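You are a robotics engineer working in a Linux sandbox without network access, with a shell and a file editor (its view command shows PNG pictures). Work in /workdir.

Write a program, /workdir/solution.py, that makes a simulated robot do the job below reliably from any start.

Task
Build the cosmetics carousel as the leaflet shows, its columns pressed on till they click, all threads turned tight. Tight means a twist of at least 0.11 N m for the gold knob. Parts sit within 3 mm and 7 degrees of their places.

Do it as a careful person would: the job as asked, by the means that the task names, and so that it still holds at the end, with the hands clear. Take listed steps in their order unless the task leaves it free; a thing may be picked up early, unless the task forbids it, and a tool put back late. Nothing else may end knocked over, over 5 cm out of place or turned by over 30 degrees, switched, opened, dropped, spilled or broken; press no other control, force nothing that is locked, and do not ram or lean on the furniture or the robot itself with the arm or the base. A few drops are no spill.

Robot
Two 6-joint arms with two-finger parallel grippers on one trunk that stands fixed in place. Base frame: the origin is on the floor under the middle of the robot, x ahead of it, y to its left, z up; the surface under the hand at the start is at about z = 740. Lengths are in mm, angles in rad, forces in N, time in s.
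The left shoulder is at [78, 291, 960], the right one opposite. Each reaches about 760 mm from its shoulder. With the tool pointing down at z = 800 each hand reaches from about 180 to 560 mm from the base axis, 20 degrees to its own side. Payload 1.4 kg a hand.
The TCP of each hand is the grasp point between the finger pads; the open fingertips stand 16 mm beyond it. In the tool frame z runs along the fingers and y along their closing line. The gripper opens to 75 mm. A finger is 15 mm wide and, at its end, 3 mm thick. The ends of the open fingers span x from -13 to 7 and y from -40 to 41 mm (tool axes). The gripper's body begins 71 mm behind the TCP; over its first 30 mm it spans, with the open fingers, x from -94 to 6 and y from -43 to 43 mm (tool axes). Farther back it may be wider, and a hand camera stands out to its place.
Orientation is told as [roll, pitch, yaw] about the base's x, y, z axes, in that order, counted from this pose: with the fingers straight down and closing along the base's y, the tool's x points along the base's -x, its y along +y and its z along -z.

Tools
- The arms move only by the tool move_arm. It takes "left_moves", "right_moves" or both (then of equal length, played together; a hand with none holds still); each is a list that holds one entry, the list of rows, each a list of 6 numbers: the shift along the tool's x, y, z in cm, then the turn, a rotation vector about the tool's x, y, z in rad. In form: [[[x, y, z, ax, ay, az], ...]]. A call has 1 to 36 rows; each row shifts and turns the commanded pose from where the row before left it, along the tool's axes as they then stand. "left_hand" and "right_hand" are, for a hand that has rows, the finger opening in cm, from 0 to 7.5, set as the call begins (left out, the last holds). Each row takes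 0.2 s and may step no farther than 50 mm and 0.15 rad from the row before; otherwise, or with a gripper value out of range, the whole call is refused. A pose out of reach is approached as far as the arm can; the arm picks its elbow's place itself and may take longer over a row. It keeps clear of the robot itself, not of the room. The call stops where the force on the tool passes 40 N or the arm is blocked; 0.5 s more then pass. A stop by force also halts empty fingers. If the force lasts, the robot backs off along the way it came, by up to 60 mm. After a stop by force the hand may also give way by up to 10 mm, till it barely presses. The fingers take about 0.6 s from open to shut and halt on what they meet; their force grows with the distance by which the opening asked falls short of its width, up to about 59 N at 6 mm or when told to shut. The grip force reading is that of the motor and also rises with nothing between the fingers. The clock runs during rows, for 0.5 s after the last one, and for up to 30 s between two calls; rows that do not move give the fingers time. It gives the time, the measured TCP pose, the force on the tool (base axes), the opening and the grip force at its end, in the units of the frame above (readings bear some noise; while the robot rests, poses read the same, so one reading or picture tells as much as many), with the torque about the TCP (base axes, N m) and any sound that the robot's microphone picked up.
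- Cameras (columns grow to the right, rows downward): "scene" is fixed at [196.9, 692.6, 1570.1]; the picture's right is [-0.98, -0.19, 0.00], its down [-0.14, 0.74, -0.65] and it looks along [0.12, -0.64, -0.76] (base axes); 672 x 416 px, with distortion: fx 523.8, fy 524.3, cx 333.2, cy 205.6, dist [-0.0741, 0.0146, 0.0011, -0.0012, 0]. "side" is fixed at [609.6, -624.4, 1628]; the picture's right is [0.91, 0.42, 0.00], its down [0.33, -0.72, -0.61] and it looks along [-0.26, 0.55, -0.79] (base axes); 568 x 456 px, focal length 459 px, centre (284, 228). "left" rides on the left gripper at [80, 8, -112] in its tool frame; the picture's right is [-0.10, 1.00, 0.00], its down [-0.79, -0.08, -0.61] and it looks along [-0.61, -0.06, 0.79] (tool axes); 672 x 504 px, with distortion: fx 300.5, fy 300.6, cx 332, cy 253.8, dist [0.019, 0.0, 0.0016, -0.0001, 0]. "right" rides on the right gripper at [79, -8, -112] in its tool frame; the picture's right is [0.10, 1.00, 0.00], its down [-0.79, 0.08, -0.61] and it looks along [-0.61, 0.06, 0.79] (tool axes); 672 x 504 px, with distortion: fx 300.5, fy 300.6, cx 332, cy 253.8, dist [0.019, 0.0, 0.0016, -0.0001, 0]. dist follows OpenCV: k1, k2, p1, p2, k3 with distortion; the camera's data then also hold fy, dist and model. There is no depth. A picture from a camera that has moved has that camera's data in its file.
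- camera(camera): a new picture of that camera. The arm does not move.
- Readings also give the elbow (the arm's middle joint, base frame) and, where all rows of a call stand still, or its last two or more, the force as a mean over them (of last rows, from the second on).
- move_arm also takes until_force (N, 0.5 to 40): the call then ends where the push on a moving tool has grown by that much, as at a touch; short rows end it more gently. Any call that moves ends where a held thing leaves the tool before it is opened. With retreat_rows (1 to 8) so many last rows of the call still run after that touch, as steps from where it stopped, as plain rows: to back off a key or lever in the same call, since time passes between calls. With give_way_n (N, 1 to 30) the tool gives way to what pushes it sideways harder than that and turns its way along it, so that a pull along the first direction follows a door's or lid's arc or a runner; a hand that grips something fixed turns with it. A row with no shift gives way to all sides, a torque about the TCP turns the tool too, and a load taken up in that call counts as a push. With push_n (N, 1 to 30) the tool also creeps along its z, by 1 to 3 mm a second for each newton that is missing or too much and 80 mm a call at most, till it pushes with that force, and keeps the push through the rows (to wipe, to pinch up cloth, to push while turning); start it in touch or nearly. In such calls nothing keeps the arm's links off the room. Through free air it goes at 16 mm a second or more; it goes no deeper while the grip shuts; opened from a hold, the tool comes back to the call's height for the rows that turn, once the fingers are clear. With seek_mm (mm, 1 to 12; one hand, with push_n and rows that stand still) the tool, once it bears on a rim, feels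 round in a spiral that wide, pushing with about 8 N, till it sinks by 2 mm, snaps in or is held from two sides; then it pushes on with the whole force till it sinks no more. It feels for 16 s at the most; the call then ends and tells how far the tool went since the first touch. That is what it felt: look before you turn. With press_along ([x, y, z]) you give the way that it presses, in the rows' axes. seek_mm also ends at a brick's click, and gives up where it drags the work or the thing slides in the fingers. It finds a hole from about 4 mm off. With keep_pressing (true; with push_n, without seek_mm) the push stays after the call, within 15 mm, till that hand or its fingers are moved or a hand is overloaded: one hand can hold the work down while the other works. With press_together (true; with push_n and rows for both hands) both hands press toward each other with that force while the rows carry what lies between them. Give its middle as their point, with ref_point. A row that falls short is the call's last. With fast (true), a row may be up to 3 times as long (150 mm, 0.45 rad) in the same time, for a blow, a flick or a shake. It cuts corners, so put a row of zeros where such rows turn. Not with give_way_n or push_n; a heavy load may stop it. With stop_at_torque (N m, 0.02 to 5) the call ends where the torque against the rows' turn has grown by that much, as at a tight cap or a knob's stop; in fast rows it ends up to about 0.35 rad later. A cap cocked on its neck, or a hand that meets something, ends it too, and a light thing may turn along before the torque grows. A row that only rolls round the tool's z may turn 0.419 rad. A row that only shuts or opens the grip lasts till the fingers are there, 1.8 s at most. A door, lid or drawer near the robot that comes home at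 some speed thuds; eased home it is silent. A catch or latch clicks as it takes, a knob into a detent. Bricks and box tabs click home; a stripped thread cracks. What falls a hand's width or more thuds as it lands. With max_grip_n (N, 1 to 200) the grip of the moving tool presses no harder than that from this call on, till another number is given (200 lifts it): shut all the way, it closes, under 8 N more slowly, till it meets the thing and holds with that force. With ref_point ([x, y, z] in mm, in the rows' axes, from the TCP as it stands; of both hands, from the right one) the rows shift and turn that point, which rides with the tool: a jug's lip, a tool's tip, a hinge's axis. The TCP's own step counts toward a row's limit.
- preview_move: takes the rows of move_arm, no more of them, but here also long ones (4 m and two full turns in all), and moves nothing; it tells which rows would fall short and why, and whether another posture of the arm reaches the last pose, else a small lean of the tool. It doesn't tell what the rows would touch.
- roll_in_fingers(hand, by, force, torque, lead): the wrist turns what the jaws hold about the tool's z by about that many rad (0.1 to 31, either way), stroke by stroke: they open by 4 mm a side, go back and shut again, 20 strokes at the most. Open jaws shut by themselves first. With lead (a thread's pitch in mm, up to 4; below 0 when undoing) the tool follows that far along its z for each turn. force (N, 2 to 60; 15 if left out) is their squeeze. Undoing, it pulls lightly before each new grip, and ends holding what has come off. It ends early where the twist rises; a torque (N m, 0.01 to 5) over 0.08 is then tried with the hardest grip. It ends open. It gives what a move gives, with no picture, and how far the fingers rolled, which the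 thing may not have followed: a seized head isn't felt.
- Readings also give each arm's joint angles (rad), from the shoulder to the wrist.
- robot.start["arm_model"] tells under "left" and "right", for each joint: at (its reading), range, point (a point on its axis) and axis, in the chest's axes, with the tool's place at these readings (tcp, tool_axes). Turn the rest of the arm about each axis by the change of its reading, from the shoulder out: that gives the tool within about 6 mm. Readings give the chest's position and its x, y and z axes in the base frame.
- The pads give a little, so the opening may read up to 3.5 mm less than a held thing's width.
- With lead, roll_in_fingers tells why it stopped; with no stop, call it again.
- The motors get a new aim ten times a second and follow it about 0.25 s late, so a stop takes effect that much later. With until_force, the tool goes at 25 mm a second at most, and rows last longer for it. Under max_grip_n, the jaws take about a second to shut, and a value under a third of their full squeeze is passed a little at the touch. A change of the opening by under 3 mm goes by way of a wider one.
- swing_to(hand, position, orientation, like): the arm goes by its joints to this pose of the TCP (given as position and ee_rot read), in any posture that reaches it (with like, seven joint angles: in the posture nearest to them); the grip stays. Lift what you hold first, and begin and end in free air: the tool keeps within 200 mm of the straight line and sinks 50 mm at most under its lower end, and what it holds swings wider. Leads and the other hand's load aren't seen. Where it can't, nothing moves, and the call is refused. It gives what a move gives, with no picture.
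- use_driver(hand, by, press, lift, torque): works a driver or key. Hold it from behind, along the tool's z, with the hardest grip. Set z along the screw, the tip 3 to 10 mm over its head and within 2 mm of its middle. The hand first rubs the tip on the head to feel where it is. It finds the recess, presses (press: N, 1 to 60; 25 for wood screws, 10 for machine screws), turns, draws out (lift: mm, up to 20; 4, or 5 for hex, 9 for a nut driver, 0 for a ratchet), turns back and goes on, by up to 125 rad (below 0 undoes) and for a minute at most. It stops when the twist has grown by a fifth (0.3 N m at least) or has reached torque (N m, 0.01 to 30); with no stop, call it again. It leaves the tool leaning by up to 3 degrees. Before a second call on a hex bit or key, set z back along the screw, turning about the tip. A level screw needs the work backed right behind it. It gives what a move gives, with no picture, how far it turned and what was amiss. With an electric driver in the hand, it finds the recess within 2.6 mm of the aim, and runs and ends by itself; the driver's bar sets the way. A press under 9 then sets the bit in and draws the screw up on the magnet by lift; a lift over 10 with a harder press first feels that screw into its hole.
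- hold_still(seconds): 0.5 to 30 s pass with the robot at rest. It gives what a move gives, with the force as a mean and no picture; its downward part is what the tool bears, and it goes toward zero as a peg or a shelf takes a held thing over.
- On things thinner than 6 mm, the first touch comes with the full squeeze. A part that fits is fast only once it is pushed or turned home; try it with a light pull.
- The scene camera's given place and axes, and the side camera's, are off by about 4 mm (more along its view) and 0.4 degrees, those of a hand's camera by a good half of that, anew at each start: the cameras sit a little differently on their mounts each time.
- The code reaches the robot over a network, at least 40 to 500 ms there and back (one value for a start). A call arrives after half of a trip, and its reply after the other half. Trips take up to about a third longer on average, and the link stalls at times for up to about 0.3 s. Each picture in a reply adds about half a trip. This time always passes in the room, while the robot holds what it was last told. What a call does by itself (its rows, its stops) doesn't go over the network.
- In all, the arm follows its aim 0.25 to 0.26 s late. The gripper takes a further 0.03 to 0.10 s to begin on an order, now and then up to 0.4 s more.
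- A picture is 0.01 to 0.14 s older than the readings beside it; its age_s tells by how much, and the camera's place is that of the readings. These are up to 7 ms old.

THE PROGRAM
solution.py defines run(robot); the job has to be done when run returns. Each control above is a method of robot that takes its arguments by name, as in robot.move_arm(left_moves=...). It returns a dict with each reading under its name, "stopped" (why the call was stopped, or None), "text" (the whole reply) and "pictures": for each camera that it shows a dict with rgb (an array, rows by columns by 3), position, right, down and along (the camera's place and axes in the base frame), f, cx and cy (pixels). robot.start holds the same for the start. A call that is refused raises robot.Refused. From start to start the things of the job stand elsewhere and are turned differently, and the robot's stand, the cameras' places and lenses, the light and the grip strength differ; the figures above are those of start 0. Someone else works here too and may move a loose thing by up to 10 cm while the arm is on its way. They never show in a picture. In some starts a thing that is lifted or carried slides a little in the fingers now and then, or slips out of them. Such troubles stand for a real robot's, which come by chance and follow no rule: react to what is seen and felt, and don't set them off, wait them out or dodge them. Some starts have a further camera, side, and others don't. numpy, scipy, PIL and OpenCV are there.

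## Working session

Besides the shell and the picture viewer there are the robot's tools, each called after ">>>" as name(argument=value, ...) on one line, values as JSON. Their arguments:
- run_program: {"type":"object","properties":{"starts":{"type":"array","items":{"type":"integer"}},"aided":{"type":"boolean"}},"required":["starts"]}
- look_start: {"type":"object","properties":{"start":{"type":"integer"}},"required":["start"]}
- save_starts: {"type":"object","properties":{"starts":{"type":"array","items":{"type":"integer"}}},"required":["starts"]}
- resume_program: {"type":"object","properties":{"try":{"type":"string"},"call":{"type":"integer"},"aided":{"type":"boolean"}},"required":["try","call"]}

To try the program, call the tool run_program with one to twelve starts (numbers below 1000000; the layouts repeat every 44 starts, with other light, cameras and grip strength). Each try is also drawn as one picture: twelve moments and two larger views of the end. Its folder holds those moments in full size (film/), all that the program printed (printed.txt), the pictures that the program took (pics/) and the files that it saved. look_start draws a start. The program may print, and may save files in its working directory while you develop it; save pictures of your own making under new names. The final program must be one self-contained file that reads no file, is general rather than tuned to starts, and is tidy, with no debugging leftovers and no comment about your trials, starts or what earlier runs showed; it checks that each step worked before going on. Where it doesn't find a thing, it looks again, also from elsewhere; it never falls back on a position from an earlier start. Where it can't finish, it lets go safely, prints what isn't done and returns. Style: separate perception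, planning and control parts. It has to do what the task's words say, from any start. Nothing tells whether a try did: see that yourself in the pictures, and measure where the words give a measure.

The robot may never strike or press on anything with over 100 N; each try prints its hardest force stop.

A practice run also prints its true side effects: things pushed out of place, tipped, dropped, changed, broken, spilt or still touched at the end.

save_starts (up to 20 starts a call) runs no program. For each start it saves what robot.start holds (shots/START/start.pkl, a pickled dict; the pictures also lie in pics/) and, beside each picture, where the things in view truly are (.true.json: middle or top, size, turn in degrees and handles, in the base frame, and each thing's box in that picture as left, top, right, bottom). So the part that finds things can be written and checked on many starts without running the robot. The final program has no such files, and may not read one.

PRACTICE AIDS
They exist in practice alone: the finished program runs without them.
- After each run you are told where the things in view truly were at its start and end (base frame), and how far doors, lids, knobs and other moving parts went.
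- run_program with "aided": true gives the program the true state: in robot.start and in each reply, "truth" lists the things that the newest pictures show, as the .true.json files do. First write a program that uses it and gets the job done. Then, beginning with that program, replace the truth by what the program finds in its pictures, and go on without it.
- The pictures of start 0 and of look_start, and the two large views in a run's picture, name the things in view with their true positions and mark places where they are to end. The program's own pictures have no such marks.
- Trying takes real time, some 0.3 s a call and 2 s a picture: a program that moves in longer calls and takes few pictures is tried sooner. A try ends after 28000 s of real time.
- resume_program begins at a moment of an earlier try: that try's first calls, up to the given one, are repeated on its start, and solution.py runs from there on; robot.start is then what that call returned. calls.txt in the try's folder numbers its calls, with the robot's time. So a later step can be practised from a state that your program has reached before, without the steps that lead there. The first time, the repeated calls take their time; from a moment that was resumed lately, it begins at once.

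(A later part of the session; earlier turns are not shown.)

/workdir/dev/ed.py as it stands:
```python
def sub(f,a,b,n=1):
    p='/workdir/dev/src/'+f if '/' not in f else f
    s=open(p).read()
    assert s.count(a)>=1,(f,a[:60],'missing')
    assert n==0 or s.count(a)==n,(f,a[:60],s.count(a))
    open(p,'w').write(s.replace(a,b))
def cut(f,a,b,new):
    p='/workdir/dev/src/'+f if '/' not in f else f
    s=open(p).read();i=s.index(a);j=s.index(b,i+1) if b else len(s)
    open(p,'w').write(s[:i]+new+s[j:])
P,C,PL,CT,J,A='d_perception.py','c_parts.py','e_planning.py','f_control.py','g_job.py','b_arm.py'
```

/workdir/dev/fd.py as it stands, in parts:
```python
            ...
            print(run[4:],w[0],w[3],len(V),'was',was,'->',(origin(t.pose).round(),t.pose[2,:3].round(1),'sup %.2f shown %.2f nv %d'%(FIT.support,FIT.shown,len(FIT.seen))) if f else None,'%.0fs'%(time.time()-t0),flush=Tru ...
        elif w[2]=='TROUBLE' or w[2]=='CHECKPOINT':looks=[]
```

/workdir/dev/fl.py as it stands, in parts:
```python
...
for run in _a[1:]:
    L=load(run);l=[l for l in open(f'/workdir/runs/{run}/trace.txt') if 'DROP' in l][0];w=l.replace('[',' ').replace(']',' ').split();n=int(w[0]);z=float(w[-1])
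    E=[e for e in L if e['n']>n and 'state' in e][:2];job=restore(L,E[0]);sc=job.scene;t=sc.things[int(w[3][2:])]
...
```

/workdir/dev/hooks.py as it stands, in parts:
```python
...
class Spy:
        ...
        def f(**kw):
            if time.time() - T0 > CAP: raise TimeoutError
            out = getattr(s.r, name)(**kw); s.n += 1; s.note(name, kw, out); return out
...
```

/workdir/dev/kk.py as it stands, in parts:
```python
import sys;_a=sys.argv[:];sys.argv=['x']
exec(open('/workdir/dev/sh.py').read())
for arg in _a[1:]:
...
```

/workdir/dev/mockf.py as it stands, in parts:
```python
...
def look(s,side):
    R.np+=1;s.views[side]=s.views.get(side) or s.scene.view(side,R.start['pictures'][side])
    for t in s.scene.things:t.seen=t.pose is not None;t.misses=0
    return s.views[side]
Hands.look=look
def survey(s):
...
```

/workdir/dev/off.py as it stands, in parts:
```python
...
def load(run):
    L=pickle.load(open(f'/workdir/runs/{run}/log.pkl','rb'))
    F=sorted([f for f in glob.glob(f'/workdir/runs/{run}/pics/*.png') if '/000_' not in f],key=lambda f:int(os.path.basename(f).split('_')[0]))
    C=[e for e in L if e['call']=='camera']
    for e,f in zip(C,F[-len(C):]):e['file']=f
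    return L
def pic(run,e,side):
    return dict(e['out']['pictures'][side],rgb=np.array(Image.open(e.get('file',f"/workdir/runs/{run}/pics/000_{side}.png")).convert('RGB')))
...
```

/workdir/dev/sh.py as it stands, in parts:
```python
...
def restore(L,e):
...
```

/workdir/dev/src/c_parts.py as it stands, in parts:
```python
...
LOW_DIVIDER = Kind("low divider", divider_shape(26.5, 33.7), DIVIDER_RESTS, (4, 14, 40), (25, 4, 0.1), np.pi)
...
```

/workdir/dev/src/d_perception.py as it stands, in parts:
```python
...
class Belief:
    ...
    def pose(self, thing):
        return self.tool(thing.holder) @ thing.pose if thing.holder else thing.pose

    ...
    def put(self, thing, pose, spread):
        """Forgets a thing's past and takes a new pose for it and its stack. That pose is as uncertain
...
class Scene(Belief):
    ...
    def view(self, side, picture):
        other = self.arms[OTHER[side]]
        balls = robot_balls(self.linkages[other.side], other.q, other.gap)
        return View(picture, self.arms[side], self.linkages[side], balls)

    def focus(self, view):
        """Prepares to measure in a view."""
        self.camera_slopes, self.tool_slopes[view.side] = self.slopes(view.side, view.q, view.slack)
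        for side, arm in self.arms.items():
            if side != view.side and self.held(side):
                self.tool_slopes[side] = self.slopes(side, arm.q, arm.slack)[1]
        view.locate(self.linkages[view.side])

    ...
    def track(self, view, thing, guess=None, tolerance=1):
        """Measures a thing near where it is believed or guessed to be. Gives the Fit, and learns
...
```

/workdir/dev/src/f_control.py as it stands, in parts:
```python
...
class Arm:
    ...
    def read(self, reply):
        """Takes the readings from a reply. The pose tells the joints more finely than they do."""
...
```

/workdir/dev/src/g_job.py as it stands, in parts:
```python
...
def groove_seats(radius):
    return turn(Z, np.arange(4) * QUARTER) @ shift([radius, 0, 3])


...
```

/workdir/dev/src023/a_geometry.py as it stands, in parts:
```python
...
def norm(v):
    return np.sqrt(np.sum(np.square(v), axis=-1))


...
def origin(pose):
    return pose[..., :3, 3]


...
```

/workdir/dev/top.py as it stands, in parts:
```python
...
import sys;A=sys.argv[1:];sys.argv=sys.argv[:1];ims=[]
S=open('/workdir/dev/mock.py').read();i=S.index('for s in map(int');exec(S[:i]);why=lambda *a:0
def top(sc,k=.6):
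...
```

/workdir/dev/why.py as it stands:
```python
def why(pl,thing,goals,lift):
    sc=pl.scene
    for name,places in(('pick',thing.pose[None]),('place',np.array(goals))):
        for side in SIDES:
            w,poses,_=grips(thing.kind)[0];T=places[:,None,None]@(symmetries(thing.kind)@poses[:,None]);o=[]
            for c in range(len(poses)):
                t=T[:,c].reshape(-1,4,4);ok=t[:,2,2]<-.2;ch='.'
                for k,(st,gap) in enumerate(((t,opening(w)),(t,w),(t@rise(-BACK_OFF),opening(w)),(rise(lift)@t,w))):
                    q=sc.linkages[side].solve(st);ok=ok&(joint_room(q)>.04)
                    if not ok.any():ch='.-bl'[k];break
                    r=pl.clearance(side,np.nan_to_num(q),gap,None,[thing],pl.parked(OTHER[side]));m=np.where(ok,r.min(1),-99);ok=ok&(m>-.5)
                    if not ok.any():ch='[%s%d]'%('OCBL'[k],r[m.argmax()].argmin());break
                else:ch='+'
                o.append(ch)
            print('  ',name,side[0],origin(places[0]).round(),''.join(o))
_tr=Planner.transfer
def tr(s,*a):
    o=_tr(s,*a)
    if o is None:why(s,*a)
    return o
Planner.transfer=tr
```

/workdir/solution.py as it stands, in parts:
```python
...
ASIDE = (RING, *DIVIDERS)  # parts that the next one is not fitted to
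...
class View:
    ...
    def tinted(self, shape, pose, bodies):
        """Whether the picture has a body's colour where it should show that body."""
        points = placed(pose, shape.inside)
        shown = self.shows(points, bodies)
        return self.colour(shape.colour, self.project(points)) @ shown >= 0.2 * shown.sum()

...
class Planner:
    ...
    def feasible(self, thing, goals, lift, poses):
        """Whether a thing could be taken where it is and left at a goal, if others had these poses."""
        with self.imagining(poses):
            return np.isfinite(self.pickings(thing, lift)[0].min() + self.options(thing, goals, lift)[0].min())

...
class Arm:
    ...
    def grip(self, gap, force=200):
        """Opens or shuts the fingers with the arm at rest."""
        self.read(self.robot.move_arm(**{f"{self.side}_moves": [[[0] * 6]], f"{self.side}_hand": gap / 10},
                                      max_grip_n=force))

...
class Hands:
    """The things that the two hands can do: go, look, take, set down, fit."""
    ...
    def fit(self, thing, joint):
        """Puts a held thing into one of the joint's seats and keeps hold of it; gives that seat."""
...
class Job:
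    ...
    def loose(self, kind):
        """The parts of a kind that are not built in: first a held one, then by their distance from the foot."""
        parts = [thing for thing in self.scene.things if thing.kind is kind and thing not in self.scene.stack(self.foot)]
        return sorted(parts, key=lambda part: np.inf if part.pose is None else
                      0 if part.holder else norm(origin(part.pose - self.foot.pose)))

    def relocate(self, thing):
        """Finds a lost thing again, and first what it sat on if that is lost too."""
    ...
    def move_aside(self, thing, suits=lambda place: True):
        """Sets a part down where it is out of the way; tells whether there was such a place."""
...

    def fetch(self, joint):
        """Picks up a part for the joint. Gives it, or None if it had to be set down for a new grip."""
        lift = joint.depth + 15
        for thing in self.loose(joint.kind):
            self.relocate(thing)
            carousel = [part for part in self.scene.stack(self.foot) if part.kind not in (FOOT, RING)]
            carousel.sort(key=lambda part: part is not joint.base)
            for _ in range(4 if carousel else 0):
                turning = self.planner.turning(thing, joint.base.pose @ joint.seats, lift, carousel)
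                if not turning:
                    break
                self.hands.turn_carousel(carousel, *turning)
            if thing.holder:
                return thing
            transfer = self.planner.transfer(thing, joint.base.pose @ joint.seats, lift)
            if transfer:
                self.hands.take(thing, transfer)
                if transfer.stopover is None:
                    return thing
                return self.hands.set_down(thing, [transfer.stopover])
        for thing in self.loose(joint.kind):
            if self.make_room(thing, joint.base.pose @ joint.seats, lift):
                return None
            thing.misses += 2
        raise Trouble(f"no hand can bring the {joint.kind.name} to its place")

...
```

```bash
cd /workdir; cat > /tmp/ab.py <<'EOF'
import sys;_a=sys.argv[:];sys.argv=['x']
exec(open('/workdir/dev/sh.py').read())
for run in _a[1:]:
    L=load(run);lines=[l.split() for l in open(f'runs/{run}/trace.txt')];o=[]
    ns=[(int(w[0]),int(w[3][2:])) for w in lines if len(w)>3 and w[2]=='CHECKPOINT' and w[3][:2] in('ld','td')]
    if '38' in run:ns+=[(483,13),(487,13),(491,13)]
    for n,i in ns:
        e=[e for e in L if 'state' in e and e['n']<=n][-1];sc=restore(L,e).scene;v=sc.view(e['side'],pic(run,e,e['side']));t=sc.things[i];sc.focus(v);f=sc.track(v,t)
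        o.append(f"{t.kind.name[0]}{'+' if t.seen else '!'}{f.support*100:.0f}/{f.shown*100:.0f}")
        others=[x for x in sc.things if x.kind is t.kind and x.base is not t.base]
        if others and t.kind is LOW_DIVIDER:
            for seat in groove_seats(39.6):
                if all(norm(origin(seat-r.seat))>10 for r in sc.things if r.base is t.base):
                    g=others[0];g.base,g.seat=t.base,seat;sc.put(g,t.base.pose@seat,[1,1,1.5,.03,.03,.04]);f=sc.track(v,g);o.append(f"({'+' if g.seen else ''}{f.support*100:.0f}/{f.shown*100:.0f})")
    print(run[9:],*o)
EOF
python /tmp/ab.py $(ls runs | grep ^023 | head -6) > /tmp/a1 & python /tmp/ab.py $(ls runs | grep ^023 | tail -6) > /tmp/a2; wait; cat /tmp/a1 /tmp/a2
```

```text
22014 t+88/90 t+78/86 t+82/97 t+95/87 l+76/78 (50/54) (52/31) (45/43) l+93/72 (52/64) (58/67) l+83/85 (67/59) l+86/77
22021 t+86/84 t+87/85 t+77/97 t+89/78 l+96/92 (42/67) (50/100) (59/94) l+83/82 (38/33) (70/54) l+87/100 (48/92) l+91/54
22022 t+82/84 t+96/67 t+76/85 t+96/67 l+72/71 (40/54) (35/38) (37/44) l+77/54 (30/65) (29/75) l+91/81 (36/54) l+93/54
22024 t+88/83 t+96/65 t+77/72 t+93/71 l+71/80 (24/54) (49/57) (39/40) l+74/67 (52/56) (6/45) l+90/54 (49/66) l+78/54
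22027 t+95/85 t+72/84 t+81/82 t+81/82 l+87/75 (35/58) (50/40) (42/60) l+90/66 (72/49) (11/50) l+85/57 (25/76) l+92/54
22030 t+88/84 t+80/90 t+80/86 t+84/86 l+76/81 (38/34) (21/47) (54/60) l+73/79 (67/43) (72/66) l+86/74 (54/69) l+75/100 t+91/65
22032 t+83/85 t+91/65 t+75/77 t+76/75 l+62/71 (43/54) (41/43) (37/51) l+84/54 (25/66) (21/71) l+85/47 (0/0) l+58/54
22033 t+68/86 t+80/89 t+83/81 t+94/71 l+82/70 (48/55) (49/40) (0/0) l+70/78 (41/49) (27/48) l+78/74 (59/79) l+81/68
22038 t+95/77 t+87/59 t+79/76 t+99/47 l+77/71 (52/40) (26/39) (49/50) l+71/67 (38/69) (43/30) l+89/54 (39/76) l!0/0 l!47/50 l+62/52
22039 t+92/77 t+83/76 t+89/85 t+76/76 l+96/80 (42/52) (52/39) (47/55) l+86/61 (29/78) (39/82) l+100/100 (63/36) l+99/92
22040 t+67/86 t+74/86 t+87/81 t+83/81 l+88/80 (63/54) (41/34) (27/44) l+73/76 (22/51) (44/54) l+78/72 (75/58) l+77/68
22043 t+82/90 t+89/86 t+81/86 t+90/86 l+75/79 (50/50) (45/33) (37/50) l+74/77 (34/50) (42/53) l+84/74 (60/79) l+86/74
```

```bash
cd /workdir; cat > /tmp/e6.py <<'EOF'
exec(open('/workdir/dev/ed.py').read())
sub(J,'''    def fetch(self, joint):
        """Picks up a part for the joint. Gives it, or None if it had to be set down for a new grip."""
        lift = joint.depth + 15
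        for thing in self.loose(joint.kind):
            self.relocate(thing)
''','''    def adopt(self, thing, joint):
        """Counts a part as built in if it needs no pressing and is seen in a free seat; tells whether it was."""
        for seat in joint.seats if thing.kind in ASIDE and thing.seen and not thing.holder else ():
            if replace(thing, base=joint.base, seat=seat).seated:
                thing.base, thing.seat = joint.base, seat
                return True
        return False

    def fetch(self, joint):
        """Picks up a part for the joint. Gives it, or None if it has been left where it is or set down again."""
        lift = joint.depth + 15
        for thing in self.loose(joint.kind):
            self.relocate(thing)
            if self.adopt(thing, joint):
                return None
''')
EOF
python /tmp/e6.py; cat dev/src/a_geometry.py; cat dev/src/*.py > solution.py; python - <<'EOF'
import ast,re,collections
s=open('/workdir/solution.py').read();t=ast.parse(s)
names=collections.Counter(re.findall(r'[A-Za-z_]\w*',s))
for n in ast.walk(t):
    if isinstance(n,(ast.FunctionDef,ast.ClassDef)) and names[n.name]<2:print('unused',n.name)
    if isinstance(n,ast.Name) and isinstance(n.ctx,ast.Store) and names[n.id]<2:print('unused var',n.id)
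print(max(map(len,s.split('\n'))),len(s.split('\n')),[i for i,l in enumerate(s.split('\n')) if len(l)>124])
print(re.findall(r'.*(?:open\(|pickle|truth|print\().*',s))
EOF
```

```text
"""Builds the cosmetics carousel with two soft arms and their hand cameras.

The file has these parts: geometry, the arms' model, the parts' model, perception, planning,
control, and the job itself. Lengths are in mm, angles in rad, forces in N. A pose is a 4 x 4
matrix; a twist is a shift and a rotation vector that move a pose about its own origin.
"""
import itertools
from collections import Counter
from contextlib import contextmanager, suppress
from dataclasses import dataclass, replace

import cv2
import numpy as np
from scipy.sparse.csgraph import dijkstra
from scipy.spatial.distance import cdist
from scipy.spatial.transform import Rotation

# ======================================================================================
# Geometry
# ======================================================================================

X, Y, Z = 0, 1, 2
UP = np.array([0.0, 0.0, 1.0])
QUARTER = np.pi / 2


def norm(v):
    return np.sqrt(np.sum(np.square(v), axis=-1))


def unit(v):
    return v / (norm(v)[..., None] + 1e-12)


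def wrapped(angle, period=2 * np.pi):
    return (angle + period / 2) % period - period / 2


def grid(*axes):
    """Every combination of the given values, as one flat array for each axis."""
    return [a.ravel() for a in np.meshgrid(*axes, indexing="ij")]


def batches(count, size):
    """Slices that take a long array a few entries at a time, to spare memory."""
    return [slice(first, first + size) for first in range(0, count, size)]


def turn(axis, angle):
    angle = np.asarray(angle, float)
    pose = np.tile(np.eye(4), angle.shape + (1, 1))
    i, j = (axis + 1) % 3, (axis + 2) % 3
    pose[..., i, i] = pose[..., j, j] = np.cos(angle)
    pose[..., j, i] = np.sin(angle)
    pose[..., i, j] = -pose[..., j, i]
    return pose


def shift(by):
    by = np.asarray(by, float)
    pose = np.tile(np.eye(4), by.shape[:-1] + (1, 1))
    pose[..., :3, 3] = by
    return pose


def rise(height):
    return shift(np.multiply.outer(height, UP))


def inverse(pose):
    return np.linalg.inv(pose)


def origin(pose):
    return pose[..., :3, 3]


def placed(pose, points):
    """Points of a body (n x 3) at its pose, or at each of several poses."""
    return np.asarray(points) @ np.swapaxes(pose[..., :3, :3], -1, -2) + pose[..., None, :3, 3]


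def twisted(pose, twist):
    twist = np.array(twist, float)
    moved = shift(origin(pose) + twist[..., :3])
    moved[..., :3, :3] = Rotation.from_rotvec(twist[..., 3:]).as_matrix() @ pose[..., :3, :3]
    return moved


def twist_between(start, end):
    rotation = end[..., :3, :3] @ np.swapaxes(start[..., :3, :3], -1, -2)
    return np.concatenate([origin(end) - origin(start),
                           Rotation.from_matrix(rotation).as_rotvec()], axis=-1)


def lever(centre, point):
    """Maps a body's twist about centre to the same motion told about point."""
    matrix = np.eye(6)
    matrix[:3, 3:] = np.cross(np.eye(3), point - centre).T
    return matrix


def axes_of(pose):
    """Maps a twist in the pose's own axes to the axes that the pose is given in."""
    return np.kron(np.eye(2), pose[:3, :3])


def yaw_of(pose):
    return np.arctan2(pose[..., 1, 0], pose[..., 0, 0])


def lean_of(pose):
    return np.arccos(np.clip(pose[..., 2, 2], -1, 1))


def spun(pose, centre, angle):
    """The pose turned about the upright line through centre."""
    return shift(centre) @ turn(Z, angle) @ shift(-centre) @ pose


def turned_like(pose, other, period):
    """The pose turned about its own z by whole periods, or freely if period is 0, to be like other."""
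    relative = inverse(pose) @ other
    angle = np.arctan2(relative[1, 0] - relative[0, 1], relative[0, 0] + relative[1, 1])
    return pose @ turn(Z, np.round(angle / period) * period if period else angle)


def behind(centres, radii, eyes, points):
    """For each eye, which of the points any of the balls hides."""
    rays, offsets = eyes[:, None] - points, centres - points[:, None]
    along = np.einsum("epi,pbi->epb", unit(rays), offsets)
    between = (along > 0) & (along < norm(rays)[..., None])
    return np.any(between & (norm(offsets) ** 2 - along ** 2 < radii ** 2), axis=-1)


def pointing(heading, tilt):
    """A tool's turn: fingers down, then tilted toward the heading, with a level closing line."""
    return turn(Z, heading) @ turn(Y, np.pi - np.asarray(tilt))


unused run
125 2589 [1145, 2458]
['                print(f"Trying again: {trouble}.")', '        print("The carousel is built: its columns have clicked and the knob is tight.")', '        print(f"Stopped: {trouble}. Not done: {job.undone()}.")']
```

```bash
cd /workdir; sed -n '1146p;2459p' solution.py; cat > /tmp/mk.py <<'EOF'
s=open('/workdir/dev/mock.py').read()
s=s.replace("    return s.views[side]\nHands.look=look","""    t=s.scene.things[6]
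    if t.base is s.scene.things[1] and CNT[0]<5:CNT[0]+=1;t.seen=False;t.misses=2
    t=s.scene.things[11]
    if t.base is s.scene.things[2] and CNT[1]<6:CNT[1]+=1;t.seen=False
    return s.views[side]
CNT=[0,0]
Hands.look=look""")
exec(s)
EOF
python /tmp/mk.py 7 38 & python dev/mockf.py 4 2>&1 | tail -8 | cut -c1-250; wait
```

```text
        fits = [fit for fit in fits if fit.support > 0.65 and fit.shown > 0.3 and view.tinted(thing.shape, fit.pose, bodies)]
        return self.move_aside(hindrance, lambda place: self.planner.feasible(thing, goals, lift, gone | {hindrance: place}))
[ -0.   1.   0. 750.] [ 478.66 -440.92  748.  ]
[ -0.   1.   0. 750.] [ 534.73 -384.59  748.  ]
The carousel is built: its columns have clicked and the knob is tight.
4 30 cpu 1033 s 394 112 grR8 ltR45 tdR8 tdR0 tdR8 tdR30> tdR23 lcR15 mtR30 ldR15 ldR23 ldR0 @mtR8 ldR45> ldL45> ldR30 scR45 stR23 scR52 bpR30 gkR34 @bpL90 @gkR38 @gkR30
rss 163
Trying again: the tall divider does not sit in its place.
The carousel is built: its columns have clicked and the knob is tight.
7 23 cpu 945 s 363 111 grR8 ltL15 tdR0 tdL7 tdR7 tdR15 lcR7 mtR15 ldR15 ldR7 ldR7 ldR7 scL30 stL22 scR22 bpR23 gkR26 @bpL90 @gkR38 @gkR26
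rss 179
The carousel is built: its columns have clicked and the knob is tight.
38 87 cpu 1026 s 398 115 grR30 scR45> gkR59> ltL45 tdR30 tdR45 tdL45 tdL15> tdL45 lcL52 mtR37 ldR30 ldR45 @mtL53 ldR30 ldR45 scR37 stR45 scR15 bpR45 gkR0> gkR30 @bpL90 @gkR60 @gkR53
rss 179
```

```bash
cd /workdir; cat > /tmp/e7.py <<'EOF'
exec(open('/workdir/dev/ed.py').read())
sub(P,'''        fits = [fit for fit in fits if fit.support > 0.65 and fit.shown > 0.3 and view.tinted(thing.shape, fit.pose, bodies)]''','''        fits = [fit for fit in fits
                if fit.support > 0.65 and fit.shown > 0.3 and view.tinted(thing.shape, fit.pose, bodies)]''')
sub(J,'''        return self.move_aside(hindrance, lambda place: self.planner.feasible(thing, goals, lift, gone | {hindrance: place}))''','''        return self.move_aside(hindrance,
                               lambda place: self.planner.feasible(thing, goals, lift, gone | {hindrance: place}))''')
EOF
python /tmp/e7.py; cat dev/src/*.py > solution.py; python dev/mock.py 1 | cut -c1-100; cp -r dev/src dev/src024; cp solution.py dev/sol024.py; rm -f /tmp/sol_*.py; df -h /workdir | tail -1; ps aux --sort=-rss | head -4 | cut -c1-150
```

```text
The carousel is built: its columns have clicked and the knob is tight.
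1 17 cpu 875 s 343 102 grR15 ltL22 tdL15 tdL15 tdR15 tdL23 lcR30 mtR22 ldR15 ldR15 ldL15 ldR15 scR22
rss 176
/dev/vda        252G  8.3G   73G  11% /
USER       PID %CPU %MEM    VSZ   RSS TTY      STAT START   TIME COMMAND
root         1  0.5  0.3  68464 15428 ?        S<Ll Dec22   5:28 /process_api --firecracker-init --addr 0.0.0.0:2024 --max-ws-buffer-size 32768 --bloc
agent    30480  0.0  0.1   7112  4208 ?        R    06:19   0:00 ps aux --sort=-rss
```

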